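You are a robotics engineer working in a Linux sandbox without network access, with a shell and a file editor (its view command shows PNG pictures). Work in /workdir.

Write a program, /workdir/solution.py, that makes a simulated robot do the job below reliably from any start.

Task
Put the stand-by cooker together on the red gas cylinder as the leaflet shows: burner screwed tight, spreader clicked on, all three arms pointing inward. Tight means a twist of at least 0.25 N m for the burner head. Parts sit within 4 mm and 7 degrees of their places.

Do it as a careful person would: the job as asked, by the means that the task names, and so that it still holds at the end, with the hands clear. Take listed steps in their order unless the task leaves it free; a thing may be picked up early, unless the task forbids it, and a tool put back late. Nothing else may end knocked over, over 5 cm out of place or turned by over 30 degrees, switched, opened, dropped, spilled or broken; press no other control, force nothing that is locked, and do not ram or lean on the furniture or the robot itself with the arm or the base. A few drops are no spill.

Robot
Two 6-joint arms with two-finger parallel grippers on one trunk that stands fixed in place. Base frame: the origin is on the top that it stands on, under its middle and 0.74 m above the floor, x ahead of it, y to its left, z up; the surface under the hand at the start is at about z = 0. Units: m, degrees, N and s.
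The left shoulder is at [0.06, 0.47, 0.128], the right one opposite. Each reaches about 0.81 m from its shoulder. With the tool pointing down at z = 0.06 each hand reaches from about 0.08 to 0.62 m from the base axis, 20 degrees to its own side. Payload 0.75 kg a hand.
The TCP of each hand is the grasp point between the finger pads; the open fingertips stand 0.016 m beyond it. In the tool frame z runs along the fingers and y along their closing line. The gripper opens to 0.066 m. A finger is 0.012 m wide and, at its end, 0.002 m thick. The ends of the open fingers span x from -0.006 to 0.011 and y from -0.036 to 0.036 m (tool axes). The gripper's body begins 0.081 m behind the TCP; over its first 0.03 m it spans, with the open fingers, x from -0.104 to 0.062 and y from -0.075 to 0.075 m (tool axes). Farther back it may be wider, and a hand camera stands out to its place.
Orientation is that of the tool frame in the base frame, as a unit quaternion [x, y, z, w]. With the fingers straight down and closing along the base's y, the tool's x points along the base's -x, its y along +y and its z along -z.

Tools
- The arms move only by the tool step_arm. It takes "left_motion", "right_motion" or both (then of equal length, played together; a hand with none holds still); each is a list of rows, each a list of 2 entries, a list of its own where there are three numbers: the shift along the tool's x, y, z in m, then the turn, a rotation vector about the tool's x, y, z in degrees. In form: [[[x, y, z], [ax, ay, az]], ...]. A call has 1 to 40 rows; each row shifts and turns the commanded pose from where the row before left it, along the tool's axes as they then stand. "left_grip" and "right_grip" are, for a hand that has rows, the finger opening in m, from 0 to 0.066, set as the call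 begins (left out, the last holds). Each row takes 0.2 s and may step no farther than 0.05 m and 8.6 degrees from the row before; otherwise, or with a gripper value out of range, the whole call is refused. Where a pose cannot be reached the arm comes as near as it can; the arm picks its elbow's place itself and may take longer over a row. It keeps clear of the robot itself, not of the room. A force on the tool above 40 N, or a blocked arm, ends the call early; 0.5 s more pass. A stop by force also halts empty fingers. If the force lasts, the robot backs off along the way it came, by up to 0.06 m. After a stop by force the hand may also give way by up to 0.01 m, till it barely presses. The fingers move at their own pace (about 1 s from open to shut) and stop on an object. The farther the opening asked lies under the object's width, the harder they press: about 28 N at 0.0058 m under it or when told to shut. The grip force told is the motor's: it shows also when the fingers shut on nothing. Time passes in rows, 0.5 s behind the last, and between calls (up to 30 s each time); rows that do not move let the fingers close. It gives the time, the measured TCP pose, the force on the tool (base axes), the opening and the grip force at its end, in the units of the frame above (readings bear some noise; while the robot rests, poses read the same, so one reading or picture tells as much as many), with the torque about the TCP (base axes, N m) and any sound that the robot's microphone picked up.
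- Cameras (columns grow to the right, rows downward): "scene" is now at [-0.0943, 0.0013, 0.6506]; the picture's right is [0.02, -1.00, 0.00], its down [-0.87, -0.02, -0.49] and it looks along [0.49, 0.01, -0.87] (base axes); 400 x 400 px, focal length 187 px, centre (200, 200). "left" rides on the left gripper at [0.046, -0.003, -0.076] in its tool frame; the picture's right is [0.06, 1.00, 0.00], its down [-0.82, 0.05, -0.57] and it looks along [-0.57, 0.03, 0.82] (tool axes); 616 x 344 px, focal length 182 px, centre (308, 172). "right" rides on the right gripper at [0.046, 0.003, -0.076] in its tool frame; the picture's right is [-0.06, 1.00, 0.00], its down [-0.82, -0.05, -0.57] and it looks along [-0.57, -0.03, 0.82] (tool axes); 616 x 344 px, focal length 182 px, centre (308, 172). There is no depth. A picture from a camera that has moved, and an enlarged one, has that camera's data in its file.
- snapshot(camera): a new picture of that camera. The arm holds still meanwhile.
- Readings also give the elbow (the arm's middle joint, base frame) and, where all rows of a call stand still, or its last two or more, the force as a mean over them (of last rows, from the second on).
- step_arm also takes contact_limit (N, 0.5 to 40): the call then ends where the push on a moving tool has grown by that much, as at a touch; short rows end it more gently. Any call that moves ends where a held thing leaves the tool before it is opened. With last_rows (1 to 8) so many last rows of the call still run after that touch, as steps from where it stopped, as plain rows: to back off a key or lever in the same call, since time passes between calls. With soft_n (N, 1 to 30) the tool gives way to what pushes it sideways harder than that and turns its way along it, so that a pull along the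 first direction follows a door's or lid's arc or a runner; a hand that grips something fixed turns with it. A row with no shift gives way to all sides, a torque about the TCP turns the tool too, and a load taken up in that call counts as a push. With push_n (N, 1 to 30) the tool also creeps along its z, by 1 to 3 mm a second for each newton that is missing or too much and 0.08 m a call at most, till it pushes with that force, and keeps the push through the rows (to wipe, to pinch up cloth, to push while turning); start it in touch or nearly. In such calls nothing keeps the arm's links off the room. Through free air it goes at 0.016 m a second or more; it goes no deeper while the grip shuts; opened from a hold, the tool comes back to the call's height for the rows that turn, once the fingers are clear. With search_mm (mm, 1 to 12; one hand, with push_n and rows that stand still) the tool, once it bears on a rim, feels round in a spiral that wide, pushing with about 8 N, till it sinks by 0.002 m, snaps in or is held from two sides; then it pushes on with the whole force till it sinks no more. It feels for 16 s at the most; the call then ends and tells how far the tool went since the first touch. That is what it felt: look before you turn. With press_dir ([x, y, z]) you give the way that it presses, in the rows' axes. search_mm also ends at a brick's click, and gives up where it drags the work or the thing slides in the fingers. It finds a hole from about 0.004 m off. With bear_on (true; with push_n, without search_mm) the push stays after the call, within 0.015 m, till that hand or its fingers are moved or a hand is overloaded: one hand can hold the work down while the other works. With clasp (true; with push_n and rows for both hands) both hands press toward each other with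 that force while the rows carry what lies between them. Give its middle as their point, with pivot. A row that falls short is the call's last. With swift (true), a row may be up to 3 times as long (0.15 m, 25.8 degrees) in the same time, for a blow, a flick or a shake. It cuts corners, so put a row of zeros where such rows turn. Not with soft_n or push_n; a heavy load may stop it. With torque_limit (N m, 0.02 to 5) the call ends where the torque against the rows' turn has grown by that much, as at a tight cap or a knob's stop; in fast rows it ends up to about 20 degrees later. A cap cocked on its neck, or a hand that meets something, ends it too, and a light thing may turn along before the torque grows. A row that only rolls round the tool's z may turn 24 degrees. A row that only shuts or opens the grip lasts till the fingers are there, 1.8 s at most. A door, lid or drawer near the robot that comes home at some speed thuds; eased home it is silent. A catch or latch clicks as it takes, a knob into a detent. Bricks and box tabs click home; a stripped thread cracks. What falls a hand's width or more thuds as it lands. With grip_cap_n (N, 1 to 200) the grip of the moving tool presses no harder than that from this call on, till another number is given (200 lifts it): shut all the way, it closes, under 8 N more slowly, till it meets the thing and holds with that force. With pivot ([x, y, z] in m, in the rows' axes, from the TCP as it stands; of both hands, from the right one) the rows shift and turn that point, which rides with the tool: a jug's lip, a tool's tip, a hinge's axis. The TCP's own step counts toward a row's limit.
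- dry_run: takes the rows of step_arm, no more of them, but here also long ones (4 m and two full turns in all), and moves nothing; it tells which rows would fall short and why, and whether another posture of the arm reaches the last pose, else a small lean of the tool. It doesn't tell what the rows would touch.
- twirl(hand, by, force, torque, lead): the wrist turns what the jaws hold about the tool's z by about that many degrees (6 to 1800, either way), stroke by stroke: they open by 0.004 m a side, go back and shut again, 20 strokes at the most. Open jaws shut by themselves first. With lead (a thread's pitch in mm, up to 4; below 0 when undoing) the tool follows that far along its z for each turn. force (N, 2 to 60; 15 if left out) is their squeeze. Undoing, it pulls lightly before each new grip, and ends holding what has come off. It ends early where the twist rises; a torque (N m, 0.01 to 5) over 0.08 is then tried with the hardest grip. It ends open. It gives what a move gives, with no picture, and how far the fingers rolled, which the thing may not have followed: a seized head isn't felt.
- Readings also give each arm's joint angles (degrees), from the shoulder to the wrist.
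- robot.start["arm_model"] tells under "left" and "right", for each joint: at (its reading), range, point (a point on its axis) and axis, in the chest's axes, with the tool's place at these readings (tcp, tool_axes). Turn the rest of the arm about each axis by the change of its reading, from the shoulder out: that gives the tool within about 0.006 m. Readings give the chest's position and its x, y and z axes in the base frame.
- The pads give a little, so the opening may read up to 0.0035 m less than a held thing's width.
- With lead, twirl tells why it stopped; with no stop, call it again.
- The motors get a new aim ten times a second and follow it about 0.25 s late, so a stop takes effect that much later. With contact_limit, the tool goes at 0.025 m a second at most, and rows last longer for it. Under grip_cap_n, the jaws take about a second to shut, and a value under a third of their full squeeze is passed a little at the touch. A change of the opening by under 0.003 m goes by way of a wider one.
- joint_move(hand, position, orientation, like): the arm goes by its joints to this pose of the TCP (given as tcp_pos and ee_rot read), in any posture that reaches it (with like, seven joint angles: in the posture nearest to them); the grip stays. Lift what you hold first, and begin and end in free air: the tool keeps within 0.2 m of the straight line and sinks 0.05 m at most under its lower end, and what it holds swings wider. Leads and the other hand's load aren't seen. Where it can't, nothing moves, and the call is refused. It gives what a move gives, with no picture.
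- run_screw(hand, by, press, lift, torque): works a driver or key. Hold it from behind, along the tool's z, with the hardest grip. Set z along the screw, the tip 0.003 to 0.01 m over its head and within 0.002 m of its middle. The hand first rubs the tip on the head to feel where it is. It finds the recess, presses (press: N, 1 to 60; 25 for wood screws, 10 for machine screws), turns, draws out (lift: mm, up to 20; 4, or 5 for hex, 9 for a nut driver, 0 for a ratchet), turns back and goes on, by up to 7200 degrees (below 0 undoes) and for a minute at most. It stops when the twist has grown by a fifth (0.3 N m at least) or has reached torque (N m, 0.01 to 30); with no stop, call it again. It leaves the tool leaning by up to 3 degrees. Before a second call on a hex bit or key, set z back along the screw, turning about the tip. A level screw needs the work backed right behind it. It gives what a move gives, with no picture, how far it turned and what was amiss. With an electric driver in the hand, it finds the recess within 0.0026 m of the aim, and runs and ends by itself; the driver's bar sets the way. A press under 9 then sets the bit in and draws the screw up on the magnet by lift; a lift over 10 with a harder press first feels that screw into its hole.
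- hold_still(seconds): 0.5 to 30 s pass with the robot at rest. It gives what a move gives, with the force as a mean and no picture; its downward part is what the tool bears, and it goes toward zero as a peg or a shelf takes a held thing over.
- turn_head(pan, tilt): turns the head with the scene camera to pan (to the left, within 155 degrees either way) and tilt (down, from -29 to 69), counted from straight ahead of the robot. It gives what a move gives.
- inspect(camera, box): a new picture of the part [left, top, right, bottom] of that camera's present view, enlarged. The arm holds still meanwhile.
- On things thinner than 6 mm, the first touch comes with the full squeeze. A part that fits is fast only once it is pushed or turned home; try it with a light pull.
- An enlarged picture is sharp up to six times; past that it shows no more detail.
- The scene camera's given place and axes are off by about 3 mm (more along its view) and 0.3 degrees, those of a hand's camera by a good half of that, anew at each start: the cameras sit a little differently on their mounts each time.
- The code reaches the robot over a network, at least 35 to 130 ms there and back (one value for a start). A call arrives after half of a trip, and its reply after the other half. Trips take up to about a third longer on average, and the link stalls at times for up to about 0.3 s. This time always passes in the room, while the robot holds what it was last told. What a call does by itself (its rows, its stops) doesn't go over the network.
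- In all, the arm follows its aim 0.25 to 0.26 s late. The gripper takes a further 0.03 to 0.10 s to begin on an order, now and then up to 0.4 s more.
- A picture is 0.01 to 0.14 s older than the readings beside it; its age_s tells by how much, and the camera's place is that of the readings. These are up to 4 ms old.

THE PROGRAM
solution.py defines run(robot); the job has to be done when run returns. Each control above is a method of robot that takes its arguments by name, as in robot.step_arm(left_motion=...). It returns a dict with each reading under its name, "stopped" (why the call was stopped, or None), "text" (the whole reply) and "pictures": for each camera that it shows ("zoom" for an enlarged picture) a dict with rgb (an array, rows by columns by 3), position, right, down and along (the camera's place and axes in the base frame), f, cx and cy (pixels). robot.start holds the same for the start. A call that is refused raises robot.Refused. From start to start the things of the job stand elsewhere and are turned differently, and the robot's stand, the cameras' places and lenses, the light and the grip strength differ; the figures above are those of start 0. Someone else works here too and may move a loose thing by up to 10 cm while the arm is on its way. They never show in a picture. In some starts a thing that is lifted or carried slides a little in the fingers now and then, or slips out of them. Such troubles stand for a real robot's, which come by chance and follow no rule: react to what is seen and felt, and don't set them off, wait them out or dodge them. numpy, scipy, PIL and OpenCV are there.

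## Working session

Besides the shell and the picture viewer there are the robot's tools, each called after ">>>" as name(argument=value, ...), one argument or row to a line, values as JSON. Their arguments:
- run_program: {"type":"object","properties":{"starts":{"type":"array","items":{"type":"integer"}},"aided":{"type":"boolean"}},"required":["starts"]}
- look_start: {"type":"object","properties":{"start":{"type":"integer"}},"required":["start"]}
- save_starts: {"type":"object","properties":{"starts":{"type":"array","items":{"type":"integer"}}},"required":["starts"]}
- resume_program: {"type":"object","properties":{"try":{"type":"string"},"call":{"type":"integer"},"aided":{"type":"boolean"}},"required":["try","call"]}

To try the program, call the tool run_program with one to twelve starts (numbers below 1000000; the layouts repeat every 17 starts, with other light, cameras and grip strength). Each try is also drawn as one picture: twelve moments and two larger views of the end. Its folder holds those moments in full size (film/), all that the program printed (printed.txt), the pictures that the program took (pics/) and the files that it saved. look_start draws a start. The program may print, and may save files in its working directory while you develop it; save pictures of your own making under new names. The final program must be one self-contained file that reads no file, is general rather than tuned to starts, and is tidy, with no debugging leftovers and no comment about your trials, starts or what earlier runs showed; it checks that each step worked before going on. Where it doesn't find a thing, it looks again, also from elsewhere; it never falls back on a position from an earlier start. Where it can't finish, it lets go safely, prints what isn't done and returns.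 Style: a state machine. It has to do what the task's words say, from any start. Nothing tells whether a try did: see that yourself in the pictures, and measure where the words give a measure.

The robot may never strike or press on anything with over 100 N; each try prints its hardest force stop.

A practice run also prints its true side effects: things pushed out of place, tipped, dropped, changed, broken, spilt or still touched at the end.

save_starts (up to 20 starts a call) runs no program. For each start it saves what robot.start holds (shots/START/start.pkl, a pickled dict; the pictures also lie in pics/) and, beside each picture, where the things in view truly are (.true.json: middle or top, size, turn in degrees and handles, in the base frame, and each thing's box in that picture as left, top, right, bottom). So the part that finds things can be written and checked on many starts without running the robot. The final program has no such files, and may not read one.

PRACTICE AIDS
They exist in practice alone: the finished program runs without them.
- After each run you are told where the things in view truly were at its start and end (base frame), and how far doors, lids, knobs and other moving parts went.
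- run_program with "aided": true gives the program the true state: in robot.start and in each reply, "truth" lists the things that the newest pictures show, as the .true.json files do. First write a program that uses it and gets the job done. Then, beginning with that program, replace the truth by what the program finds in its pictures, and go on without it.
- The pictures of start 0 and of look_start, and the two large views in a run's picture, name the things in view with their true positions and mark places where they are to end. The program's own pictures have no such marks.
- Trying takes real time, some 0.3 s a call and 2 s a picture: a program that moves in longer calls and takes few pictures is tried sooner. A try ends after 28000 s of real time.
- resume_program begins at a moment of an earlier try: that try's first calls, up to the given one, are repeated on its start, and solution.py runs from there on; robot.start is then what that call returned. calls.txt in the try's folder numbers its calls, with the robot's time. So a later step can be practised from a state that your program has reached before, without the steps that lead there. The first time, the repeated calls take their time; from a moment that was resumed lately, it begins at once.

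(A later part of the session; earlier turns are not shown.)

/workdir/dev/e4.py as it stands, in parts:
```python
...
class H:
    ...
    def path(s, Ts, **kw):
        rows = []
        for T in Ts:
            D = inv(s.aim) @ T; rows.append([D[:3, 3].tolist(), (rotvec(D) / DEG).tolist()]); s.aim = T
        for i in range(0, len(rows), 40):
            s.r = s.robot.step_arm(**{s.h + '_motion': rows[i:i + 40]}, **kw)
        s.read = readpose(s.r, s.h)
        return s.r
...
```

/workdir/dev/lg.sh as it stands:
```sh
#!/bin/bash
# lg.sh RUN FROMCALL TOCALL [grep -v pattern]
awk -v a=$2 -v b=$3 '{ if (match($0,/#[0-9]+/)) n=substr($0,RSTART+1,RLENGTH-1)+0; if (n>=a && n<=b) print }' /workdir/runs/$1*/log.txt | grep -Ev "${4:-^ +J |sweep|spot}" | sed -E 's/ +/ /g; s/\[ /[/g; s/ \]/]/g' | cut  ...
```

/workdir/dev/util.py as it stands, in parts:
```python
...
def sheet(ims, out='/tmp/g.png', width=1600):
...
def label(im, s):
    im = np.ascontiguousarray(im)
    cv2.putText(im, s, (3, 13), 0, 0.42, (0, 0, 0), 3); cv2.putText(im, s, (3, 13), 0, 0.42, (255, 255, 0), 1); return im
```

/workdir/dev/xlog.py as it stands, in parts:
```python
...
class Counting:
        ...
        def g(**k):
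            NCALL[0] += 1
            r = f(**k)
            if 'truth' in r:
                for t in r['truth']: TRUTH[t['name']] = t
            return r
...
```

```bash
cd /workdir; cat dev/pm.py; dev/lg.sh 030_start208 0 14 '^ +J ' | grep -E 'sweep|spot'; ls runs/030_start208/pics | head -30
```

```text
# pm.py width run:id ... -> /tmp/g.png   (overlay jpgs from several runs)
import sys,glob
sys.path.insert(0,'/workdir/dev')
from util import *
w=int(sys.argv[1]); ims=[]
for a in sys.argv[2:]:
    r,ids=a.split(':'); run=sorted(glob.glob(f'/workdir/runs/{r}'))[0]
    for x in ids.split(','):
        lo,_,hi=x.partition('-')
        for k in range(int(lo),int(hi or lo)+1):
            for f in glob.glob(f'{run}/v{k:03d}_*.jpg'):
                im=np.array(Image.open(f)); ims.append(label(cv2.resize(im,(w,int(w*im.shape[0]/im.shape[1])),interpolation=cv2.INTER_AREA),r[-7:]+' '+f.split('/')[-1][:-4]))
sheet(ims,'/tmp/g.png',1620)
 sweep 11x5973 3.3s [(0.72, [511.0, -19.0, -0.0]), (0.6, [295.0, 395.0, 0.0]), (0.55, [511.0, -50.0, 0.0])]
 sweep 11x81 0.6s [(0.61, [511.0, -5.0, 0.0]), (0.42, [509.0, -19.0, 0.0]), (0.41, [534.0, -38.0, -0.0])]
 spot leaflet True [511.2 -4.7 0. -0.2 -4.9 -1.2]
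 sweep 24x16811 6.5s [(0.69, [225.0, -34.0, -5.0]), (0.26, [459.0, 85.0, -2.0]), (0.26, [478.0, 87.0, -5.0])]
 sweep 24x289 1.7s [(0.75, [226.0, -33.0, -7.0]), (0.75, [226.0, -33.0, -7.0]), (0.44, [226.0, -33.0, -6.0])]
 spot cylinder True [226.3 -32.6 -7.3 0. -0.1 8.2]
 sweep 45x15505 9.1s [(0.75, [371.0, -233.0, -0.0]), (0.48, [426.0, -248.0, -0.0]), (0.37, [372.0, -224.0, -0.0])]
 sweep 45x289 6.0s [(0.75, [372.0, -234.0, 0.0]), (0.55, [365.0, -230.0, 0.0]), (0.41, [375.0, -231.0, -0.0])]
 spot arm holder True [372.3 -233.6 0. -0.5 -0.5 74.3]
 sweep 1x22718 4.2s [(0.64, [138.0, 212.0, 0.0]), (0.52, [141.0, 215.0, 0.0]), (0.44, [133.0, 207.0, -0.0])]
 sweep 1x441 3.8s [(0.66, [138.0, 212.0, 0.0]), (0.65, [138.0, 213.0, -0.0]), (0.51, [141.0, 213.0, 0.0])]
 spot wind shield True [137.7 212.1 0. -0.5 0.3 0.]
 sweep 31x21818 8.9s [(0.38, [511.0, 131.0, 2.0]), (0.32, [317.0, 202.0, 19.0]), (0.26, [324.0, 200.0, 21.0])]
 sweep 31x441 2.2s [(0.51, [524.0, 134.0, 2.0]), (0.5, [522.0, 133.0, 2.0]), (0.45, [524.0, 131.0, 2.0])]
 spot burner head True [523.9 133.7 2. 3.5 -4. 0.]
 sweep 1x38803 2.0s [(1.01, [357.0, 195.0, 4.0]), (1.01, [357.0, 196.0, 4.0]), (1.0, [357.0, 196.0, 4.0])]
 sweep 1x729 0.9s [(1.03, [358.0, 195.0, 4.0]), (1.02, [358.0, 195.0, 4.0]), (1.01, [358.0, 195.0, 4.0])]
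 spot flame spreader True [357.6 195.4 4. -0.4 0.9 0.]
000_left.json
000_left.png
000_right.json
000_right.png
000_scene.json
000_scene.png
007_scene.json
007_scene.png
008_zoom.json
008_zoom.png
009_zoom.json
009_zoom.png
010_zoom.json
010_zoom.png
011_zoom.json
011_zoom.png
012_zoom.json
012_zoom.png
014_zoom.json
014_zoom.png
015_zoom.json
015_zoom.png
017_zoom.json
017_zoom.png
020_right.json
020_right.png
022_right.json
022_right.png
025_right.json
025_right.png
```

```bash
cd /workdir; dev/lg.sh 030_start216 0 14 '^ +J ' | grep -E 'sweep|spot'; grep -E 'spot burner|^!!|== pick' runs/030_start216/log.txt | cut -c1-150; ls runs/030_start216/pics | head -30
```

```text
 sweep 11x5973 3.1s [(0.75, [499.0, 68.0, -0.0]), (0.61, [518.0, -354.0, -0.0]), (0.56, [500.0, 37.0, -0.0])]
 sweep 11x81 0.2s [(0.62, [499.0, 79.0, 0.0]), (0.61, [499.0, 69.0, 0.0]), (0.57, [499.0, 53.0, -0.0])]
 spot leaflet True [499.2 79.2 0. 0.1 -3.7 -0.3]
 sweep 24x16316 7.4s [(0.68, [255.0, 38.0, -6.0]), (0.4, [254.0, 37.0, -2.0]), (0.37, [399.0, 5.0, -5.0])]
 sweep 24x289 1.7s [(0.77, [255.0, 38.0, -5.0]), (0.77, [255.0, 38.0, -5.0]), (0.43, [255.0, 38.0, -5.0])]
 spot cylinder True [254.6 37.8 -5.1 0.1 -0.1 -13.2]
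 sweep 45x15009 8.2s [(0.71, [269.0, -163.0, 0.0]), (0.51, [322.0, -153.0, 0.0]), (0.48, [214.0, -173.0, -0.0])]
 sweep 45x289 5.4s [(0.72, [269.0, -163.0, -0.0]), (0.72, [269.0, -163.0, 0.0]), (0.71, [269.0, -164.0, -0.0])]
 spot arm holder True [268.8 -162.8 -0. 0.3 -0.7 100.1]
 sweep 1x21947 2.6s [(0.7, [141.0, 239.0, 0.0]), (0.67, [142.0, 239.0, 0.0]), (0.66, [143.0, 239.0, 0.0])]
 sweep 1x441 3.6s [(0.75, [142.0, 239.0, 0.0]), (0.75, [142.0, 239.0, -0.0]), (0.54, [145.0, 240.0, 0.0])]
 spot wind shield True [141.9 239.4 0. -0.2 0. 0.]
 sweep 31x21044 7.1s [(0.34, [492.0, 214.0, 2.0]), (0.31, [63.0, 291.0, 29.0]), (0.25, [205.0, 540.0, 6.0])]
 sweep 31x441 4.3s [(0.49, [518.0, 221.0, 2.0]), (0.48, [508.0, 221.0, 2.0]), (0.17, [480.0, 215.0, 18.0])]
 spot burner head True [517.8 221.1 2. 4.6 -11.7 0.]
 sweep 1x37432 2.6s [(0.99, [385.0, 259.0, 4.0]), (0.81, [384.0, 259.0, 4.0]), (0.79, [384.0, 258.0, 4.0])]
 sweep 1x729 2.1s [(0.97, [386.0, 259.0, 4.0]), (0.97, [386.0, 259.0, 4.0]), (0.77, [384.0, 258.0, 4.0])]
 spot flame spreader True [385.5 259.2 4. -17.5 4.6 -0.]
  spot burner head True [517.8 221.1   2.    4.6 -11.7   0. ]
== pick #31 t=75 real=171 left wind shield grasp[ -55.    -0.    36.  -127.3  127.3    0. ] place[   0.    0.    0.   -0.   -0. -100.]
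!! choose Setback('no hand can take the burner head to its place')
  spot burner head True [543.4 263.8  14.9  70.4  42.8 -96.1]
!! choose Setback('no hand can take the burner head to its place')
  spot burner head True [ 415.7 -119.     2.     0.4    0.5   -0. ]
== pick #141 t=204 real=419 right burner head grasp[ -1.7   0.   51.7   0.  160.    0. ] place[ 0.  0.  0.  0.  0. 80.]
!! pick Lost('the burner head is not where it was')
  spot burner head True [433.4 -57.8   8.5 -51.1  50.9  76.4]
== pick #158 t=246 real=464 left burner head grasp[ -2.5   0.   51.3   0.  150.    0. ] place[   0.    0.    0.   -0.   -0. -120.]
!! pick Lost('the burner head is not where it was')
000_left.json
000_left.png
000_right.json
000_right.png
000_scene.json
000_scene.png
007_scene.json
007_scene.png
008_zoom.json
008_zoom.png
009_zoom.json
009_zoom.png
010_zoom.json
010_zoom.png
011_zoom.json
011_zoom.png
012_zoom.json
012_zoom.png
014_zoom.json
014_zoom.png
015_zoom.json
015_zoom.png
017_zoom.json
017_zoom.png
020_right.json
020_right.png
022_right.json
022_right.png
025_right.json
025_right.png
```

```bash
cd /workdir; python3 - <<'E'
import sys; sys.path.insert(0,'dev')
from util import *
ims=[np.array(Image.open(f'runs/030_start{s}/pics/{n}_zoom.png').convert('RGB')) for s in (208,216) for n in ('008','009','015')]
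sheet([cv2.resize(i,(520,520)) for i in ims],'/tmp/g.png',1600)
E
```

```text
(no output)
```

View /tmp/g.png

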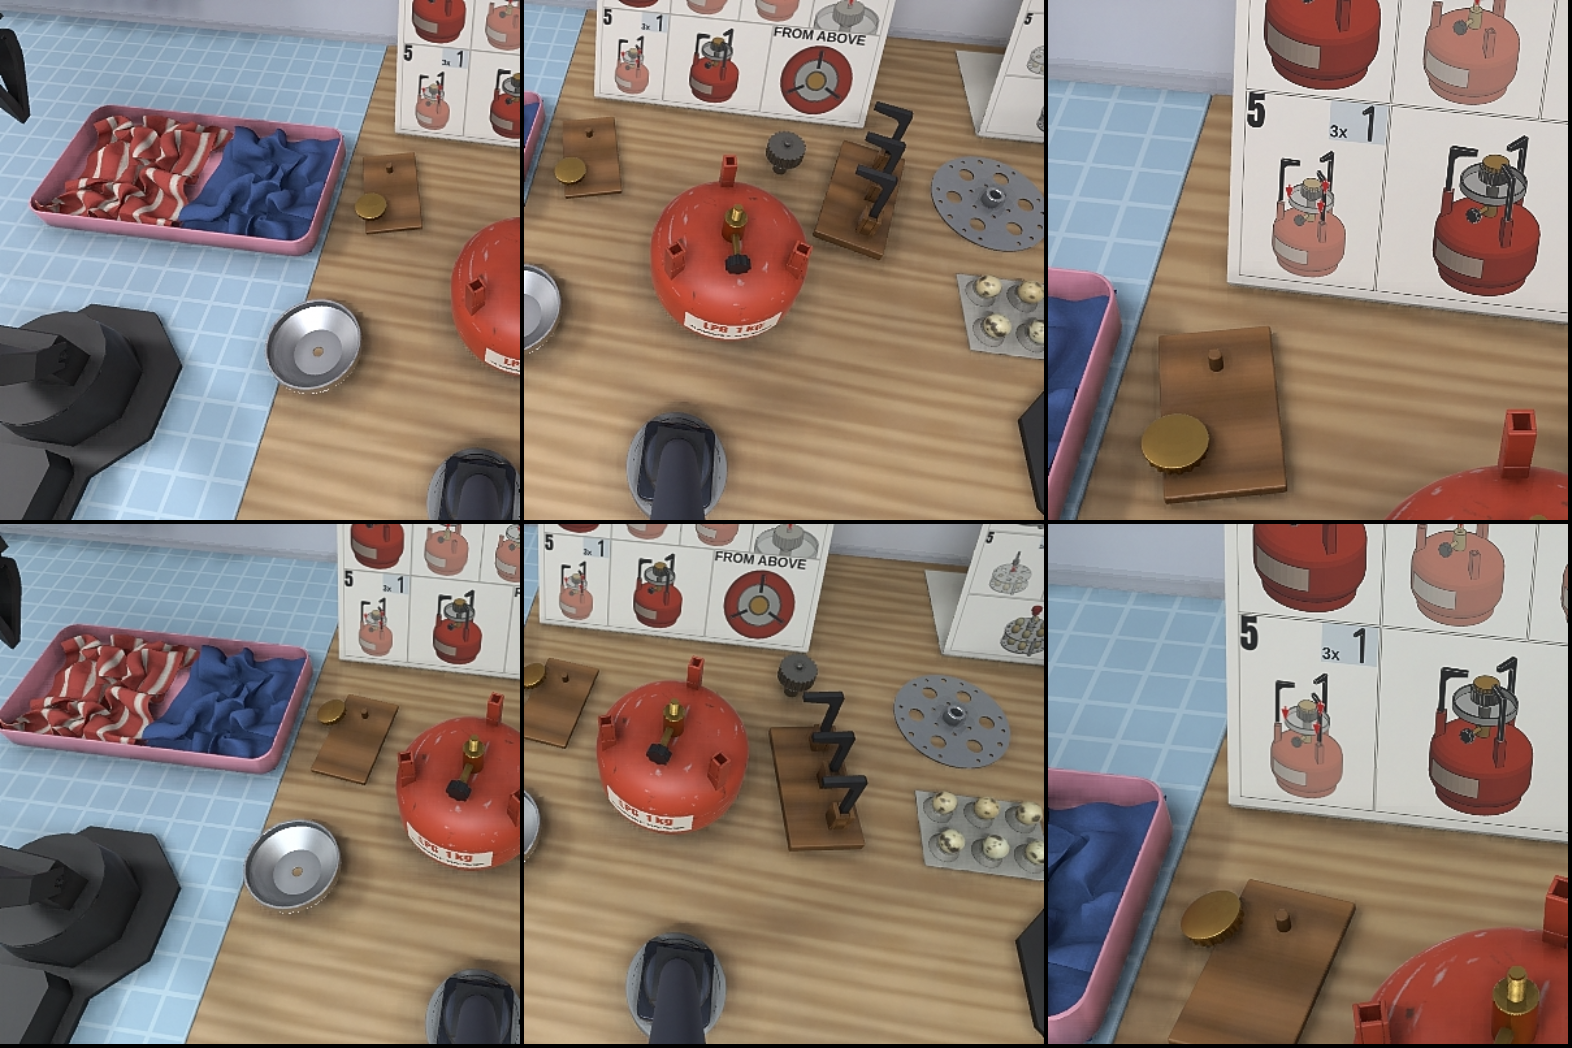

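```bash
cd /workdir; dev/lg.sh 030_start216 139 165 '^ +J ' | cut -c1-200
```

```text
== calibrate #141 t=204 real=419
== choose #141 t=204 real=419
== pick #141 t=204 real=419 right burner head grasp[-1.7 0. 51.7 0. 160. 0.] place[0. 0. 0. 0. 0. 80.]
 #142 r step19 {'right_grip': 0.066} t=238 p=[419.2 -137.5 100.2] F=[-6.2 -4.8 -0.7] tw=0.03 r=-69.6 w=66.0 
 sweep 1x1083 0.3s [(0.1, [423.0, -96.0, 6.0]), (0.08, [429.0, -98.0, 2.0]), (0.07, [433.0, -108.0, 7.0])]
 sight burner head [415.7 -119. 2. 0.4 0.5 -0.] moved [0. 0. 0.] v030
!! pick Lost('the burner head is not where it was')
== recover #143 t=238 real=425
 #144 r step1 {'right_grip': 0.066} t=239 p=[419.4 -137.3 100.3] F=[-5. -3.1 0.1] tw=0.07 r=-69.5 w=66.0 
 #145 r step10 t=242 p=[425.2 -159.6 155.7] F=[0.7 0.8 -4.7] tw=-0.02 r=-68.8 w=66.0 
== survey #145 t=242 real=429
 #146 r step19 t=246 p=[201.4 -455. 334.4] F=[1.9 0.9 2.3] tw=0.07 r=5.1 w=66.0 
 sweep 11x81 0.5s [(0.61, [499.0, 75.0, 0.0]), (0.61, [499.0, 80.0, 0.0]), (0.6, [499.0, 69.0, 0.0])]
 spot leaflet True [499.3 75.2 0. 0.1 -3.8 -0.2]
 sweep 24x289 1.9s [(0.75, [254.0, 38.0, -4.0]), (0.61, [254.0, 38.0, -4.0]), (0.6, [254.0, 38.0, -3.0])]
 spot cylinder True [254.1 37.8 -3.9 0.1 -0.1 -13.2]
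 sweep 45x289 2.5s [(0.75, [269.0, -162.0, 0.0]), (0.75, [269.0, -162.0, -0.0]), (0.47, [263.0, -160.0, -0.0])]
 spot arm holder True [268.9 -162.4 0. 0.3 -0.7 100.1]
 sweep 1x575 1.0s [(0.23, [248.0, 38.0, 173.0]), (0.23, [251.0, 38.0, 170.0]), (0.23, [251.0, 36.0, 170.0])]
 fathom 0.23 [-2.9 0.1 173.1 -0.7 1.2 0.] v031
 recall burner head False
 sweep 31x21744 2.7s [(0.75, [383.0, 42.0, 10.0]), (0.31, [67.0, 292.0, 25.0]), (0.3, [48.0, 291.0, 27.0])]
 sweep 31x441 1.1s [(0.0, [410.0, 59.0, 15.0]), (0.0, [371.0, 48.0, 15.0]), (0.0, [371.0, 40.0, 15.0])]
 sweep 31x441 1.3s [(0.3, [52.0, 295.0, 14.0]), (0.24, [53.0, 297.0, 12.0]), (0.23, [62.0, 295.0, 15.0])]
 sweep 31x21744 2.7s [(0.36, [473.0, -12.0, 13.0]), (0.24, [344.0, -168.0, 8.0]), (0.17, [376.0, 55.0, 17.0])]
 sweep 31x441 1.3s [(0.51, [433.0, -58.0, 8.0]), (0.44, [455.0, -55.0, 13.0]), (0.34, [461.0, -7.0, 16.0])]
 spot burner head True [433.4 -57.8 8.5 -51.1 50.9 76.4]
 sweep 1x729 1.0s [(0.97, [385.0, 259.0, 4.0]), (0.97, [385.0, 259.0, 4.0]), (0.96, [385.0, 259.0, 4.0])]
 spot flame spreader True [385.5 258.8 4. -17.6 4.7 -0.]
== calibrate #158 t=246 real=464
== choose #158 t=246 real=464
== pick #158 t=246 real=464 left burner head grasp[-2.5 0. 51.3 0. 150. 0.] place[0. 0. 0. -0. -0. -120.]
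 #159 l step22 {'left_grip': 0.066} t=269 p=[433.4 14.8 71.2] F=[-6.2 6.2 0.9] tw=-0.06 r=113.7 w=66.2 
 sweep 1x1083 0.3s [(0.25, [428.0, -58.0, 16.0]), (0.23, [443.0, -62.0, 12.0]), (0.21, [442.0, -56.0, 11.0])]
 sight burner head [433.4 -57.8 8.5 -51.1 50.9 76.4] moved [0. 0. 0.] v032
!! pick Lost('the burner head is not where it was')
== give_up #160 t=269 real=468
== recover #160 t=269 real=468
 #161 l step1 {'left_grip': 0.066} t=270 p=[433.5 14.7 71.3] F=[-5.3 5.5 1.9] tw=-0.04 r=113.7 w=66.2 
 #162 l step10 t=273 p=[432.4 49.3 118.1] F=[7.7 -7.3 -2.1] tw=0.06 r=113.1 w=66.2 
 #163 l step20 t=277 p=[200.5 464.1 333.] F=[1.9 0.7 1.2] tw=-0.08 r=4.6 w=66.2 
END ['burner head on the stud', 'burner head screwed tight', 'flame spreader clicked on', 'arm 1 in its socket', 'arm 2 in its socket', 'arm 3 in its socket'] {'burner he
```

```bash
cd /workdir; ls runs/030_start216/pics | tail -42 | grep png | tr '\n' ' '; python3 - <<'E'
import sys; sys.path.insert(0,'dev')
from util import *
fs=sorted(glob.glob('runs/030_start216/pics/*.png'))[-9:]
ims=[label(cv2.resize(np.array(Image.open(f).convert('RGB')),None,fx=.75,fy=.75),f[-12:]) for f in fs[-7:]]
ims.append(cv2.resize(np.array(Image.open(glob.glob('runs/030_start216/v032*.jpg')[0])),None,fx=.8,fy=.8))
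sheet(ims,'/tmp/g.png',1600)
E
```

```text
156_zoom.png 157_zoom.png 158_zoom.png 159_zoom.png 160_zoom.png 161_zoom.png 163_zoom.png 164_zoom.png 166_zoom.png 172_scene.png 173_zoom.png 174_zoom.png 175_zoom.png 176_zoom.png 177_zoom.png 178_zoom.png 179_zoom.png 180_zoom.png 181_zoom.png 183_zoom.png 185_zoom.png 
```

View /tmp/g.png

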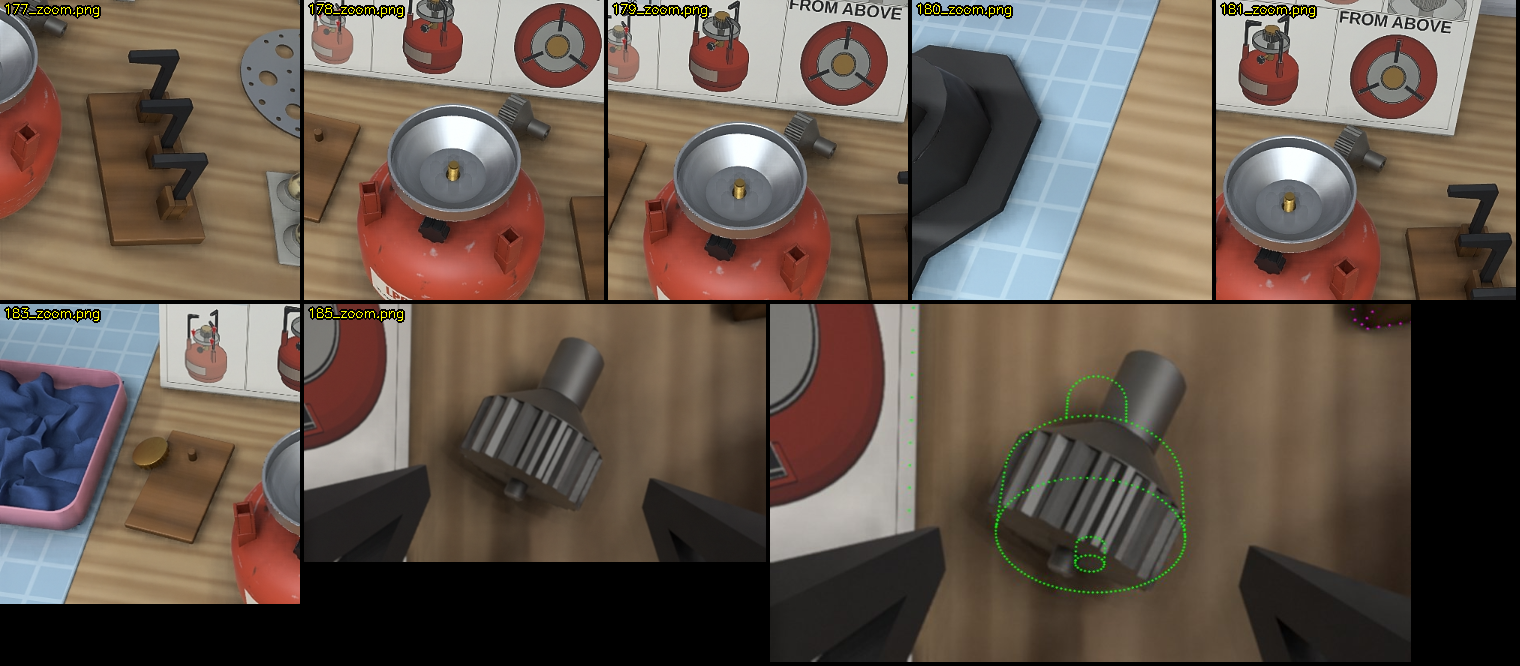

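```bash
cd /workdir; grep -E '^!!|== pick' runs/030_start207/log.txt | cut -c1-130;  dev/lg.sh 030_start207 100 135 '^ +J |sweep|spot (l|c|a|f)' | cut -c1-200
```

```text
== pick #31 t=73 real=183 left wind shield grasp[ -55.     1.4   35.9  122.  -122.    10.7] place[  0.   0.   0.   0.   0. -30.]
!! pick Lost('the wind shield is not where it was')
== pick #47 t=104 real=228 left wind shield grasp[ -55.     1.4   35.9  122.  -122.    10.7] place[  0.   0.   0.   0.   0. -30.]
== pick #103 t=197 real=358 left burner head grasp[ -3.8   0.   50.2   0.  130.    0. ] place[  0.   0.   0.   0.   0. -10.]
!! pick Setback("the left hand was stopped: stopped in row 4 (left hand): the force on the tool changed by as much as was asked; t
== pick #122 t=219 real=406 left burner head grasp[ -3.8   0.   50.2   0.  130.    0. ] place[  0.   0.   0.   0.   0. -10.]
!! pick Setback("the left hand was stopped: stopped in row 6 (left hand): the force on the tool changed by as much as was asked; t
== pick #139 t=245 real=454 left burner head grasp[ -4.3   0.   49.5   0.  120.    0. ] place[  0.   0.   0.   0.   0. -10.]
!! pick Setback("the left hand was stopped: stopped in row 4 (left hand): the force on the tool changed by as much as was asked; t
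== pick #156 t=272 real=489 left burner head grasp[ -4.3   0.   49.5   0.  120.    0. ] place[  0.   0.   0.   0.   0. -10.]
!! pick Setback("the left hand was stopped: stopped in row 4 (left hand): the force on the tool changed by as much as was asked; t
 #100 l step1 {'left_grip': 0.018} t=194 p=[281.6 33.1 202.1] F=[5.8 -10.5 2.7] tw=-0.03 r=132.5 w=18.2 
 #101 l step9 t=197 p=[283.1 42.9 249.] F=[-4.5 8. -4.5] tw=-0.04 r=132.8 w=18.2 
== check #101 t=197 real=353
 sight cylinder [333.2 9.9 0.8 -0.1 -0.8 0.3] moved [0.9 0.3 0.2] v024
 fathom 0.84 [-0.7 -0.2 158.2 -1.1 0.4 -0.] v025
== choose #103 t=197 real=358
== pick #103 t=197 real=358 left burner head grasp[-3.8 0. 50.2 0. 130. 0.] place[0. 0. 0. 0. 0. -10.]
 #104 l step15 {'left_grip': 0.066} t=204 p=[500.6 269.6 70.6] F=[1.4 0.1 2.8] tw=-0.02 r=75.4 w=65.8 
 sight burner head [490.9 191.6 20.9 -53.4 64.9 67.2] moved [-0.6 -3. 6.1] v026
 #106 l step5 t=206 p=[496.7 264.4 77.3] F=[8.3 -1.5 -2.] tw=-0.03 r=76.1 w=65.8 
 #107 l step8 {'contact_limit': 18} t=208 p=[500.2 251.3 58.6] F=[0. 2.7 10.6] tw=0.09 r=75.3 w=65.7 
 refine ['burn [0.6 0.6 0.1 0. 0.2 0.]'] he64 v027
 #109 l step8 {'contact_limit': 18} t=210 p=[505.5 247.7 58.9] F=[-1.2 -0.4 2.3] tw=0.07 r=76.2 w=65.9 stopped in row 4 (left hand): the force on the tool changed by as m
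!! pick Setback("the left hand was stopped: stopped in row 4 (left hand): the force on the tool changed by as much as was asked; the commanded pose now lies on the row's 
== recover #109 t=210 real=377
 #110 l step1 {'left_grip': 0.066} t=211 p=[505.4 247.7 59.] F=[-1.7 0.4 1.3] tw=0.10 r=76.2 w=66.0 
 #111 l step10 t=214 p=[504.3 275.7 121.5] F=[1.4 -1.2 -4.8] tw=0.01 r=77.1 w=66.0 
== survey #111 t=214 real=382
 #112 l join0 t=215 p=[504. 276.1 121.4] F=[3.4 -1.1 -0.4] tw=0.03 r=77.8 w=66.0 
 #113 l step17 t=219 p=[201.5 455. 337.9] F=[2.2 0.5 4.] tw=-0.02 r=5.3 w=66.0 
 spot burner head True [500.6 198.3 5.1 -52.5 64.3 67.3]
== calibrate #122 t=219 real=406
== choose #122 t=219 real=406
== pick #122 t=219 real=406 left burner head grasp[-3.8 0. 50.2 0. 130. 0.] place[0. 0. 0. 0. 0. -10.]
 #123 l step18 {'left_grip': 0.066} t=232 p=[509.1 266.1 62.9] F=[-6.9 1.9 1.] tw=-0.04 r=75.4 w=66.0 
 sight burner head [490.4 191.5 20.7 -53.2 65.2 67.] moved [-10.2 -6.9 15.5] v028
 #125 l step6 t=235 p=[496. 262.6 75.3] F=[8.1 -1.3 -1.6] tw=-0.00 r=76.2 w=66.0 
 #126 l step8 {'contact_limit': 18} t=237 p=[499.5 255.4 64.9] F=[-1.1 0.8 1.7] tw=0.04 r=76.3 w=66.0 stopped in row 6 (left hand): the force on the tool changed by as mu
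!! pick Setback("the left hand was stopped: stopped in row 6 (left hand): the force on the tool changed by as much as was asked; the commanded pose now lies on the row's 
== recover #126 t=237 real=419
 #127 l step1 {'left_grip': 0.066} t=238 p=[499.5 255.5 65.] F=[-1.4 0.7 1.3] tw=0.09 r=76.3 w=66.2 
 #128 l step10 t=240 p=[499.1 285.4 126.1] F=[1.3 -1.5 -4.7] tw=0.00 r=77.2 w=65.6 
== survey #128 t=240 real=424
 #129 l join0 t=241 p=[499.3 285.8 126.3] F=[-0.4 -0.6 -1.1] tw=0.02 r=77.6 w=65.6 
 #130 l step17 t=245 p=[205.1 455.4 336.3] F=[3.6 -2. 3.3] tw=-0.01 r=4.9 w=65.6 
 spot burner head True [498.3 197.4 7.6 -52.5 64.5 67.2]
```

```bash
cd /workdir; python3 dev/pm.py 800 030_start207:26-28 030_start206:20-22; dev/lg.sh 030_start207 104 109 'sweep|spot|sight|refine|step' | cut -c1-220; grep -E '^!!|== pick|sight burner' runs/030_start206/log.txt | cut -c1-130
```

```text
 J l 0 0 q 15.48 24.78 92.03 28.61 59.56 75.38 went -4.57 1.00 3.56 4.46 -5.08 -1.98 lag 0.22 -0.47 0.17 0.54 -0.53 -0.17 err -0.39 0.54 -0.57 -0.36 0.40 -0.18 mm [2.4 3.
 J l 0 0 q 16.12 23.60 92.74 29.00 59.30 76.10 went 0.18 -0.31 0.14 0.10 -0.06 0.28 lag 0.27 -1.78 -0.25 0.39 -0.28 0.44 err -0.06 0.05 0.14 -0.04 -0.04 -0.37 mm [-0.4 0.
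 J l 0 0 q 17.47 25.97 93.06 30.69 55.61 75.35 went 0.42 0.74 0.02 0.30 -0.86 -0.08 lag 0.59 0.25 -0.26 -0.16 -0.12 0.19 err -0.35 -0.48 0.07 0.53 -0.18 -0.45 mm [2.2 1.3
 J l 1 0 q 17.56 26.37 92.68 31.82 54.47 76.25 went 0.38 0.76 -0.02 0.18 -0.61 -0.11 lag 0.00 0.00 0.00 0.00 0.00 0.00 err -1.45 -2.55 -0.47 0.41 1.37 1.37 mm [7.2 8.1 24
!! pick Setback("the left hand was stopped: stopped in row 4 (left hand): the force on the tool changed by as much as was asked; the commanded pose now lies on the row's 
== recover #109 t=210 real=377
== pick #31 t=75 real=171 left wind shield grasp[ -55.    -0.    36.  -127.3  127.3    0. ] place[0. 0. 0. 0. 0. 0.]
== pick #67 t=144 real=262 left burner head grasp[ -3.8   0.   50.2   0.  130.    0. ] place[   0.    0.    0.   -0.   -0. -130.]
  sight burner head [456.6 285.4  18.9 -58.5  61.7  75.3] moved [-3.1 -4.8  7.1] v022
== pick #170 t=371 real=588 left flame spreader grasp[   3.8    0.    19.3   -0.  -170.    -0. ] place[ 0.  0.  0.  0.  0. 70.]
== pick #208 t=427 real=673 right pot support arm grasp[  0.   0.  66.   0. 160.   0.] place[-37.5 -65.    0.    0.    0.   60. ]
== pick #255 t=502 real=773 left pot support arm grasp[  0.   0.  60.   0. 180.   0.] place[-37.5  65.    0.    0.    0.  -60. ]
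!! pick Setback("the left hand was stopped: stopped in row 2 (left hand): the force on the tool changed by as much as was asked; t
== pick #271 t=533 real=806 left pot support arm grasp[  0.   0.  60.   0. 180.   0.] place[-37.5  65.    0.    0.    0.  -60. ]
== pick #330 t=618 real=935 right pot support arm grasp[  0.   0.  66.   0. 160.   0.] place[-37.5 -65.    0.    0.    0.   60. ]
== pick #402 t=720 real=1091 right pot support arm grasp[  0.    0.   72.  102.8 102.8 -39.5] place[ 75.   0.   0.   0.   0. 180.]
```

View /tmp/g.png

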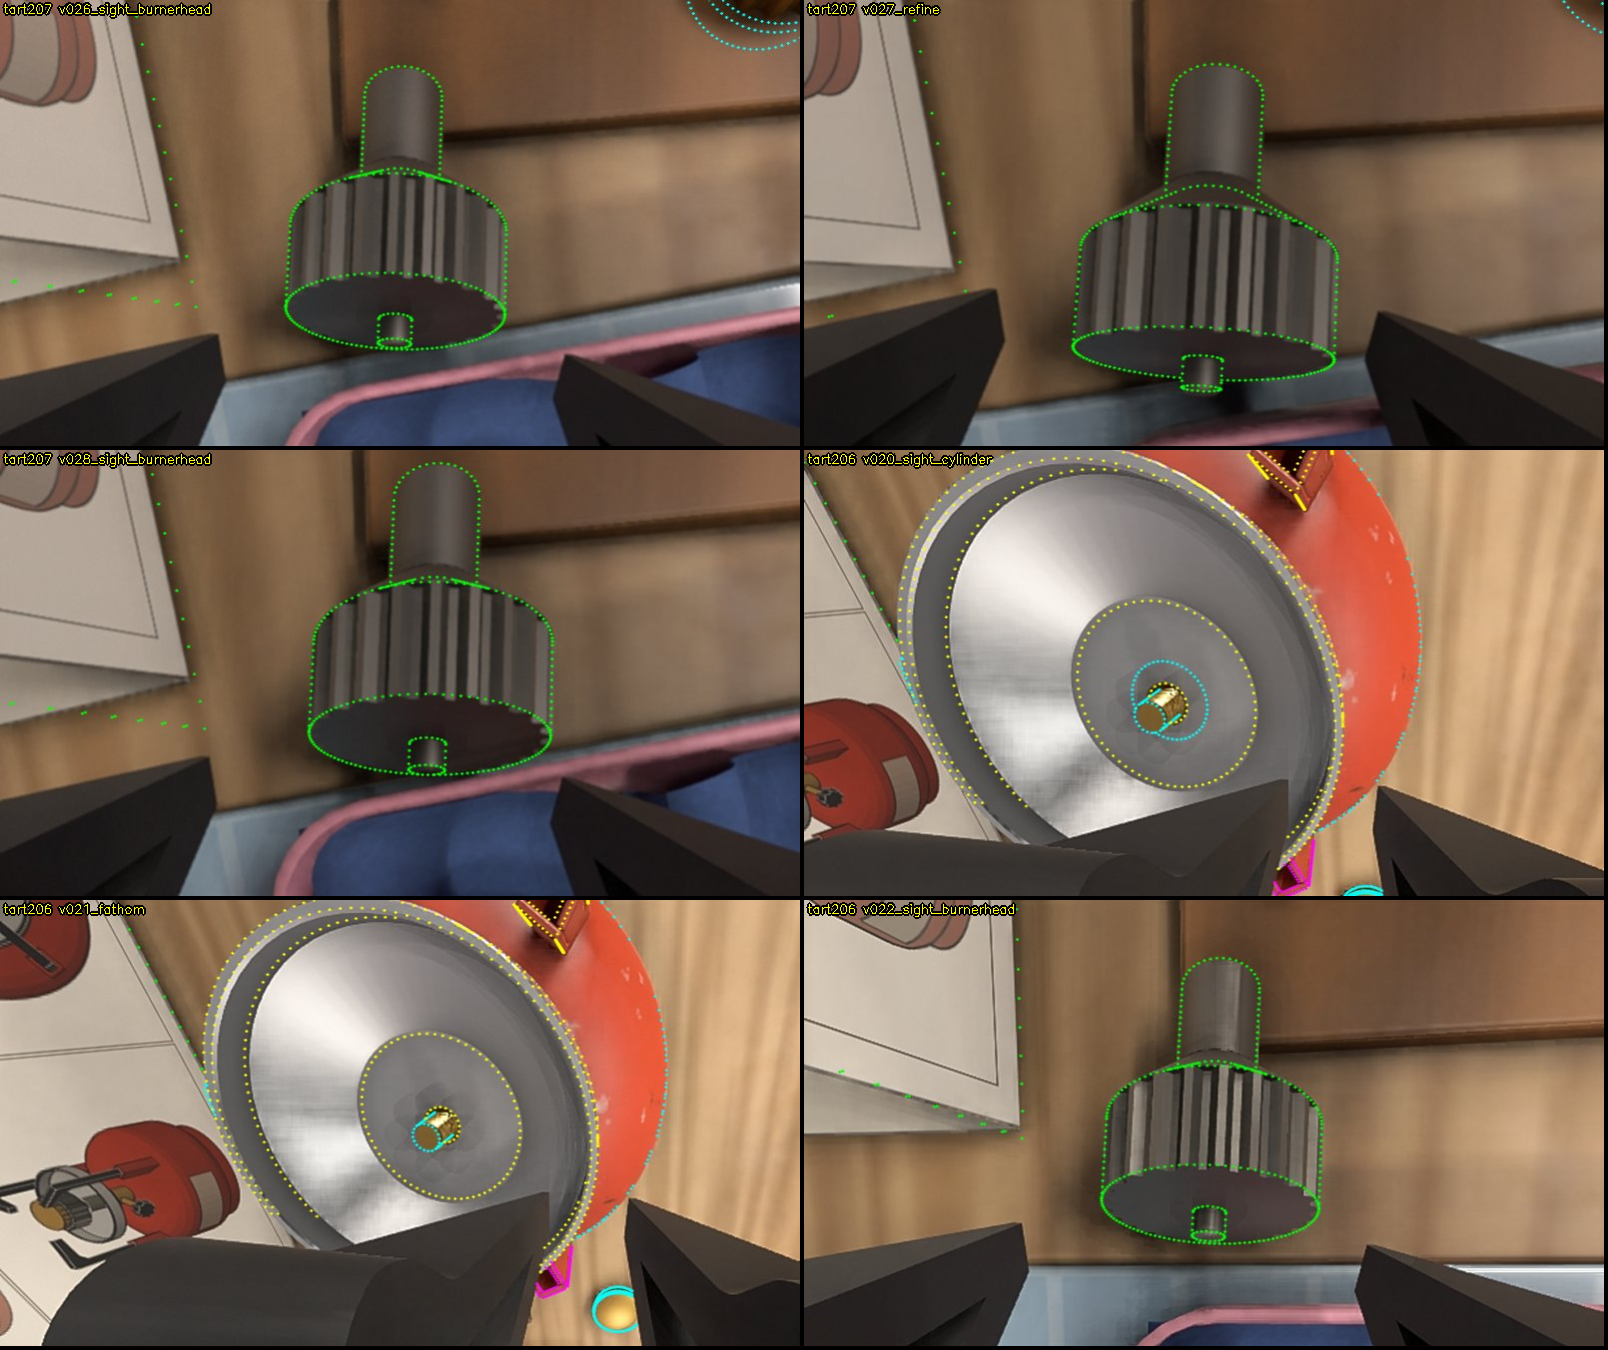

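```bash
cd /workdir; grep -E '^!!|== pick' runs/030_start205/log.txt | cut -c1-130 | tail -12; n=$(grep -B30 -m1 'slid in' runs/030_start205/log.txt | grep -m1 -oE '#[0-9]+' | tr -d '#'); dev/lg.sh 030_start205 $((n-2)) 450 '^ +J |sweep|spot|== (surv|cali|choo)' | awk '/== recover/{s=1} /== pick/{s=0} !s' | cut -c1-160 | head -90
```

```text
== pick #67 t=137 real=242 left burner head grasp[ -0.9   0.   51.9   0.  170.    0. ] place[0. 0. 0. 0. 0. 0.]
== pick #184 t=371 real=579 left flame spreader grasp[  2.   0.  19.   0. 180.   0.] place[ 0.  0.  0.  0.  0. 20.]
== pick #230 t=441 real=672 right pot support arm grasp[  0.   0.  66.   0. 140.   0.] place[-37.5 -65.    0.    0.    0.   60. ]
== pick #293 t=532 real=792 left pot support arm grasp[  0.   0.  66.   0. 180.   0.] place[ 75.   0.   0.   0.   0. 180.]
== pick #344 t=616 real=925 left pot support arm grasp[  0.    0.   72.  107.3 107.3 -33.8] place[-37.5  65.    0.    0.    0.  -6
!! lift Setback('the pot support arm slid in the fingers')
== pick #376 t=662 real=991 left pot support arm grasp[  0.    0.   72.  102.8 102.8 -39.5] place[-37.5  65.    0.    0.    0.  -6
!! lift Setback('the holder came up with the arm')
== pick #401 t=709 real=1051 left pot support arm grasp[  0.    0.   72.  107.3 107.3 -33.8] place[-37.5  65.    0.    0.    0.  -
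!! lift Setback('the holder came up with the arm')
== pick #432 t=763 real=1118 left pot support arm grasp[  0.    0.   72.  102.8 102.8 -39.5] place[-37.5  65.    0.    0.    0.  -
!! lift Setback('the holder came up with the arm')
 #348 l step12 {'contact_limit': 18} t=630 p=[231.7 -104.6 107.] F=[-1.9 9.6 -0.9] tw=-0.03 r=64.2 w=21.0 
 refine ['arm [0. 0.1 -0.2 -0.1 -0.1 0.2]'] ho67 ar89 v098
 #350 l step7 {'contact_limit': 18} t=632 p=[239.4 -112.6 89.] F=[-1.3 10. 0.6] tw=-0.03 r=63.6 w=21.0 
 refine ['arm [0.2 -0.1 -0.1 -0. -0.2 0.]'] ho71 ar93 v099
 #352 l step5 t=634 p=[240. -115.8 92.7] F=[0.4 -12.1 -2.1] tw=0.02 r=63.9 w=21.0 
 #353 l step4 t=635 p=[240.3 -115.9 92.] F=[-0.4 -5.2 -0.7] tw=-0.01 r=63.9 w=21.0 
 refine ['arm [0.2 -1.7 0.2 0.1 -0.3 -0.1]'] ho69 ar92 v100
 #355 l step4 t=637 p=[240.8 -117.7 92.3] F=[-0.2 -7.6 1.2] tw=-0.00 r=64.0 w=21.0 
 #356 l step4 t=638 p=[240.8 -117.7 92.3] F=[-0.1 -7.4 0.] tw=-0.03 r=64.0 w=21.0 
 #357 l step4 t=640 p=[240.9 -117.6 92.3] F=[0.2 -5.8 -0.9] tw=-0.02 r=63.8 w=21.0 
 #358 l step4 t=641 p=[241.3 -117.7 92.3] F=[-0.6 -5.3 0.2] tw=-0.03 r=64.1 w=21.0 
 #359 l step4 t=642 p=[241.6 -117.5 92.4] F=[-0.8 -4.8 -0.4] tw=0.00 r=63.9 w=21.0 
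 refine ['arm [0.2 -1.6 0. 0.1 -0.1 -0.2]'] ho72 ar91 v101
 #361 l step1 {'left_grip': 0} t=644 p=[242.5 -116.7 92.5] F=[-0.7 3.7 -0.2] tw=0.07 r=64.1 w=10.1 
== lift #361 t=644 real=955
 #362 l step6 t=646 p=[242.3 -115.2 95.2] F=[1.3 -6.4 -6.7] tw=-0.00 r=63.4 w=9.9 
 gauge 0.78 [-0.9 0. 1.8 0. 1. 0.] -> [-1.5 -0.3 1.9 -1.1 1.7 0.7] v102
 #364 l step5 t=649 p=[242.6 -114.7 93.4] F=[-2. 7.5 1.] tw=-0.04 r=63.6 w=9.9 
 #365 l step1 {'left_grip': 0.017} t=650 p=[243.1 -113.7 89.7] F=[-1.5 10.1 -0.5] tw=-0.03 r=63.7 w=16.6 
 #366 l step11 t=653 p=[209.1 -87.7 157.8] F=[2. -8.9 -0.5] tw=-0.03 r=63.9 w=16.6 
!! lift Setback('the pot support arm slid in the fingers')
== pick #376 t=662 real=991 left pot support arm grasp[0. 0. 72. 102.8 102.8 -39.5] place[-37.5 65. 0. 0. 0. -60.]
 #377 l step27 {'left_grip': 0.021} t=676 p=[197.4 -89.3 145.] F=[0. 7.8 0.] tw=0.07 r=74.2 w=20.6 
 sight arm holder [198.1 -86.4 3.7 -0.2 0. 56.7] moved [3. 2.1 3.7] v103
 #379 l step5 t=678 p=[205.8 -84.4 150.] F=[0.8 -10.9 -0.3] tw=-0.05 r=72.8 w=20.6 
 #380 l step11 {'contact_limit': 18} t=682 p=[234.6 -107.9 107.5] F=[-1.9 8.7 1.3] tw=0.03 r=72.6 w=20.6 
 refine ['arm [0. -0. 0.1 -0.2 0.1 0.]'] ho67 ar95 v104
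 #382 l step7 {'contact_limit': 18} t=684 p=[244.7 -116.1 90.7] F=[-1.4 8.6 0.] tw=0.03 r=72.3 w=20.6 
 refine ['arm [0. -0.1 0.2 -0. 0. 0.1]'] ho68 ar93 v105
 #384 l step1 {'left_grip': 0} t=685 p=[245.2 -116.8 90.6] F=[-1. 4.8 -0.7] tw=0.05 r=72.4 w=9.1 
== lift #384 t=685 real=1009
 #385 l step6 t=687 p=[245.1 -115.6 97.2] F=[-0.2 -3.1 -7.1] tw=-0.04 r=71.0 w=9.1 
 gauge 0.8 [-0.2 -0. -1. -0. -0. -0.] -> [-0.4 -0. -0.6 -0.4 0.6 0.3] v106
 hoisted False
 #387 l step7 t=691 p=[244.8 -116.1 118.2] F=[1.1 -5.1 -6.5] tw=0.01 r=68.2 w=9.1 
 gauge 0.72 [-0.4 -0. -0.6 -0.4 0.6 0.3] -> [-0.5 -0. -0.6 -0.5 1.3 0.4] v107
 hoisted True
 #389 l step10 t=696 p=[244.5 -115.4 91.1] F=[-0.9 -0.7 3.9] tw=0.02 r=71.9 w=9.1 
 #390 l step1 {'left_grip': 0.017} t=697 p=[244.4 -115.5 90.4] F=[-0.5 2.2 2.5] tw=-0.05 r=71.7 w=17.2 
 #391 l step11 t=700 p=[203.6 -86.3 151.8] F=[0.7 -10.3 -0.5] tw=-0.05 r=72.3 w=17.2 
!! lift Setback('the holder came up with the arm')
== pick #401 t=709 real=1051 left pot support arm grasp[0. 0. 72. 107.3 107.3 -33.8] place[-37.5 65. 0. 0. 0. -60.]
 #402 l step26 {'left_grip': 0.021} t=723 p=[203.8 -93.3 152.3] F=[-0.8 8.3 -0.8] tw=-0.02 r=63.9 w=21.3 
 sight arm holder [198.2 -85.2 3.5 -0.2 -0.2 57.2] moved [3.3 2. 3.5] v108
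 #404 l step5 t=725 p=[208. -90.8 157.8] F=[0.3 -8.5 -0.8] tw=0.01 r=63.7 w=21.3 
 #405 l step12 {'contact_limit': 18} t=729 p=[234. -107.2 107.9] F=[-2. 8.6 -0.5] tw=0.08 r=63.7 w=21.3 
 refine ['arm [-0.2 0.5 0.5 -0.1 0.1 0.1]'] ho65 ar90 v109
 #407 l step7 {'contact_limit': 18} t=732 p=[243.4 -115.7 91.7] F=[-2.4 8.6 0.1] tw=0.02 r=63.2 w=21.3 
 refine ['arm [0.2 -1.6 0.3 0.2 -0.5 -0.3]'] ho70 ar92 v110
 #409 l step4 t=733 p=[243.6 -115.6 91.7] F=[-0.6 -6.2 -0.3] tw=-0.02 r=63.3 w=21.3 
 #410 l step4 t=734 p=[243.7 -115.6 91.7] F=[-1.3 2. -1.] tw=-0.01 r=63.2 w=21.3 
 #411 l step4 t=736 p=[245.2 -116.5 92.] F=[-0.9 -2.6 -0.7] tw=-0.02 r=63.6 w=21.3 
 refine ['arm [0.4 -1.8 -0. 0.1 0. -0.1]'] ho71 ar93 v111
 #413 l step4 t=738 p=[247.6 -117.1 92.6] F=[-0.9 -1.1 0.1] tw=-0.05 r=63.8 w=21.3 
 refine ['arm [0.5 -2.1 0.2 0.1 0.2 -0.1]'] ho69 ar93 v112
 #415 l step1 {'left_grip': 0} t=739 p=[249.5 -116.9 92.9] F=[0.3 -6.9 0.4] tw=0.05 r=64.2 w=9.8 
== lift #415 t=739 real=1074
 #416 l step6 t=741 p=[250.2 -115.9 99.9] F=[1.1 -2.4 -6.4] tw=0.00 r=63.1 w=9.5 
 gauge 0.69 [0.1 0. 1.7 -0. 1. -0.] -> [-0.2 -0.3 1.8 -1. 1.7 0.7] v113
 hoisted False
 #418 l step7 t=745 p=[250.3 -115.7 120.7] F=[0.9 -4. -7.3] tw=0.01 r=61.5 w=9.4 
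 gauge 0.7 [-0.2 -0.3 1.8 -1. 1.7 0.7] -> [-0.5 -0.4 2.1 -1.3 2.9 0.9] v114
 hoisted True
 #420 l step10 t=750 p=[249.9 -116.1 93.3] F=[-0.7 1.6 4.5] tw=0.01 r=64.2 w=9.4 
 #421 l step1 {'left_grip': 0.017} t=751 p=[249.9 -115.8 88.3] F=[-0.3 -1.9 2.] tw=-0.05 r=64.3 w=16.3 
 #422 l step11 t=754 p=[212.9 -89. 153.8] F=[1.8 -10.2 -1.3] tw=-0.07 r=64.9 w=16.3 
!! lift Setback('the holder came up with the arm')
== pick #432 t=763 real=1118 left pot support arm grasp[0. 0. 72. 102.8 102.8 -39.5] place[-37.5 65. 0. 0. 0. -60.]
 #433 l step26 {'left_grip': 0.021} t=777 p=[205.3 -91.4 146.] F=[-1.3 8.1 0.7] tw=0.01 r=74.4 w=20.5 
 sight arm holder [205.8 -88.8 3.6 -0.3 0.1 58.4] moved [3.1 1.8 3.6] v115
 #435 l step5 t=779 p=[212.2 -88.5 153.5] F=[0.7 -10.8 -0.8] tw=-0.01 r=73.7 w=20.5 
 #436 l step12 {'contact_limit': 18} t=783 p=[241.7 -110.7 107.1] F=[-0.7 7.6 1.] tw=0.09 r=73.0 w=20.5 
 refine ['arm [0. 0.4 0.2 -0.1 0.1 0.1]'] ho70 ar96 v116
 #438 l step7 {'contact_limit': 18} t=786 p=[253.1 -117. 90.8] F=[-2.1 8.2 1.1] tw=0.04 r=73.2 w=20.5 
 refine ['arm [-0.2 -0.2 0. -0. 0. 0.1]'] ho64 ar95 v117
 #440 l step1 {'left_grip': 0} t=787 p=[253.1 -118. 91.9] F=[-2. 9.9 -0.7] tw=-0.02 r=72.5 w=9.5 
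== lift #440 t=787 real=1135
 #441 l step6 t=788 p=[252.7 -116.5 97.9] F=[1.7 -1.9 -7.5] tw=-0.01 r=71.3 w=9.5 
 gauge 0.75 [0.6 -0. 0.3 -0. -0.1 -0.] -> [0.2 -0.3 0.2 -0.9 0.6 0.7] v118
 hoisted False
 #443 l step8 t=793 p=[252.8 -117.1 117.8] F=[0. -2.9 -6.8] tw=0.00 r=68.5 w=9.5 
 gauge 0.71 [0.2 -0.3 0.2 -0.9 0.6 0.7] -> [0.2 -0.4 0.1 -1.2 1.6 0.9] v119
 hoisted True
 #445 l step10 t=797 p=[251.8 -115.4 92.7] F=[0.1 2.9 5.3] tw=0.03 r=71.8 w=9.5 
 #446 l step1 {'left_grip': 0.017} t=798 p=[251.7 -114.7 88.1] F=[-1.3 3.2 1.6] tw=-0.05 r=71.9 w=17.2 
 #447 l step11 t=801 p=[208.3 -88.2 150.3] F=[1.5 -9.4 -1.7] tw=-0.07 r=72.7 w=17.2 
!! lift Setback('the holder came up with the arm')
== give_up #447 t=801 real=1160
```

```bash
cd /workdir; python3 dev/pm.py 530 030_start205:99-102,105-107,111-114,117-119 ; dev/lg.sh 030_start205 384 389 'spot|sight|refine|step' | cut -c1-200
```

```text
== lift #384 t=685 real=1009
 J l 0 1 q 82.78 37.97 67.69 -40.93 50.16 71.01 went -0.01 -0.19 -0.26 0.23 0.34 -0.37 lag 0.05 -2.61 -1.04 -0.26 0.33 -0.10 err -0.05 0.31 0.28 0.24 -0.13 0.06 mm [-0.3 
 sweep 25x901 1.6s [(0.84, [247.0, -117.0, 98.0]), (0.81, [246.0, -116.0, 98.0]), (0.8, [247.0, -117.0, 98.0])]
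 gauge 0.8 [-0.2 -0. -1. -0. -0. -0.] -> [-0.4 -0. -0.6 -0.4 0.6 0.3] v106
 sweep 1x1053 0.4s [(0.76, [198.0, -85.0, 9.0]), (0.76, [199.0, -86.0, 9.0]), (0.76, [198.0, -85.0, 10.0])]
 hoisted False
 J l 0 1 q 82.78 36.81 65.62 -39.27 52.57 68.21 went 0.00 -0.31 -0.54 0.27 0.58 -0.56 lag 0.02 -2.67 -0.83 -0.69 0.12 0.48 err -0.02 0.17 -0.07 0.55 0.15 -0.55 mm [-0.8 0
 sweep 25x901 2.2s [(0.73, [243.0, -115.0, 119.0]), (0.73, [246.0, -117.0, 119.0]), (0.68, [247.0, -118.0, 119.0])]
 gauge 0.72 [-0.4 -0. -0.6 -0.4 0.6 0.3] -> [-0.5 -0. -0.6 -0.5 1.3 0.4] v107
 sweep 1x2511 0.4s [(0.77, [198.0, -86.0, 29.0]), (0.77, [198.0, -86.0, 30.0]), (0.76, [197.0, -85.0, 30.0])]
 hoisted True
 J l 0 1 q 82.92 38.30 68.42 -41.87 49.44 71.92 went 0.01 0.45 0.57 -0.53 -0.78 0.84 lag -0.09 -0.28 -0.18 0.08 -0.24 -0.10 err 0.09 -0.15 0.30 -0.55 0.09 0.39 mm [0.1 1.
```

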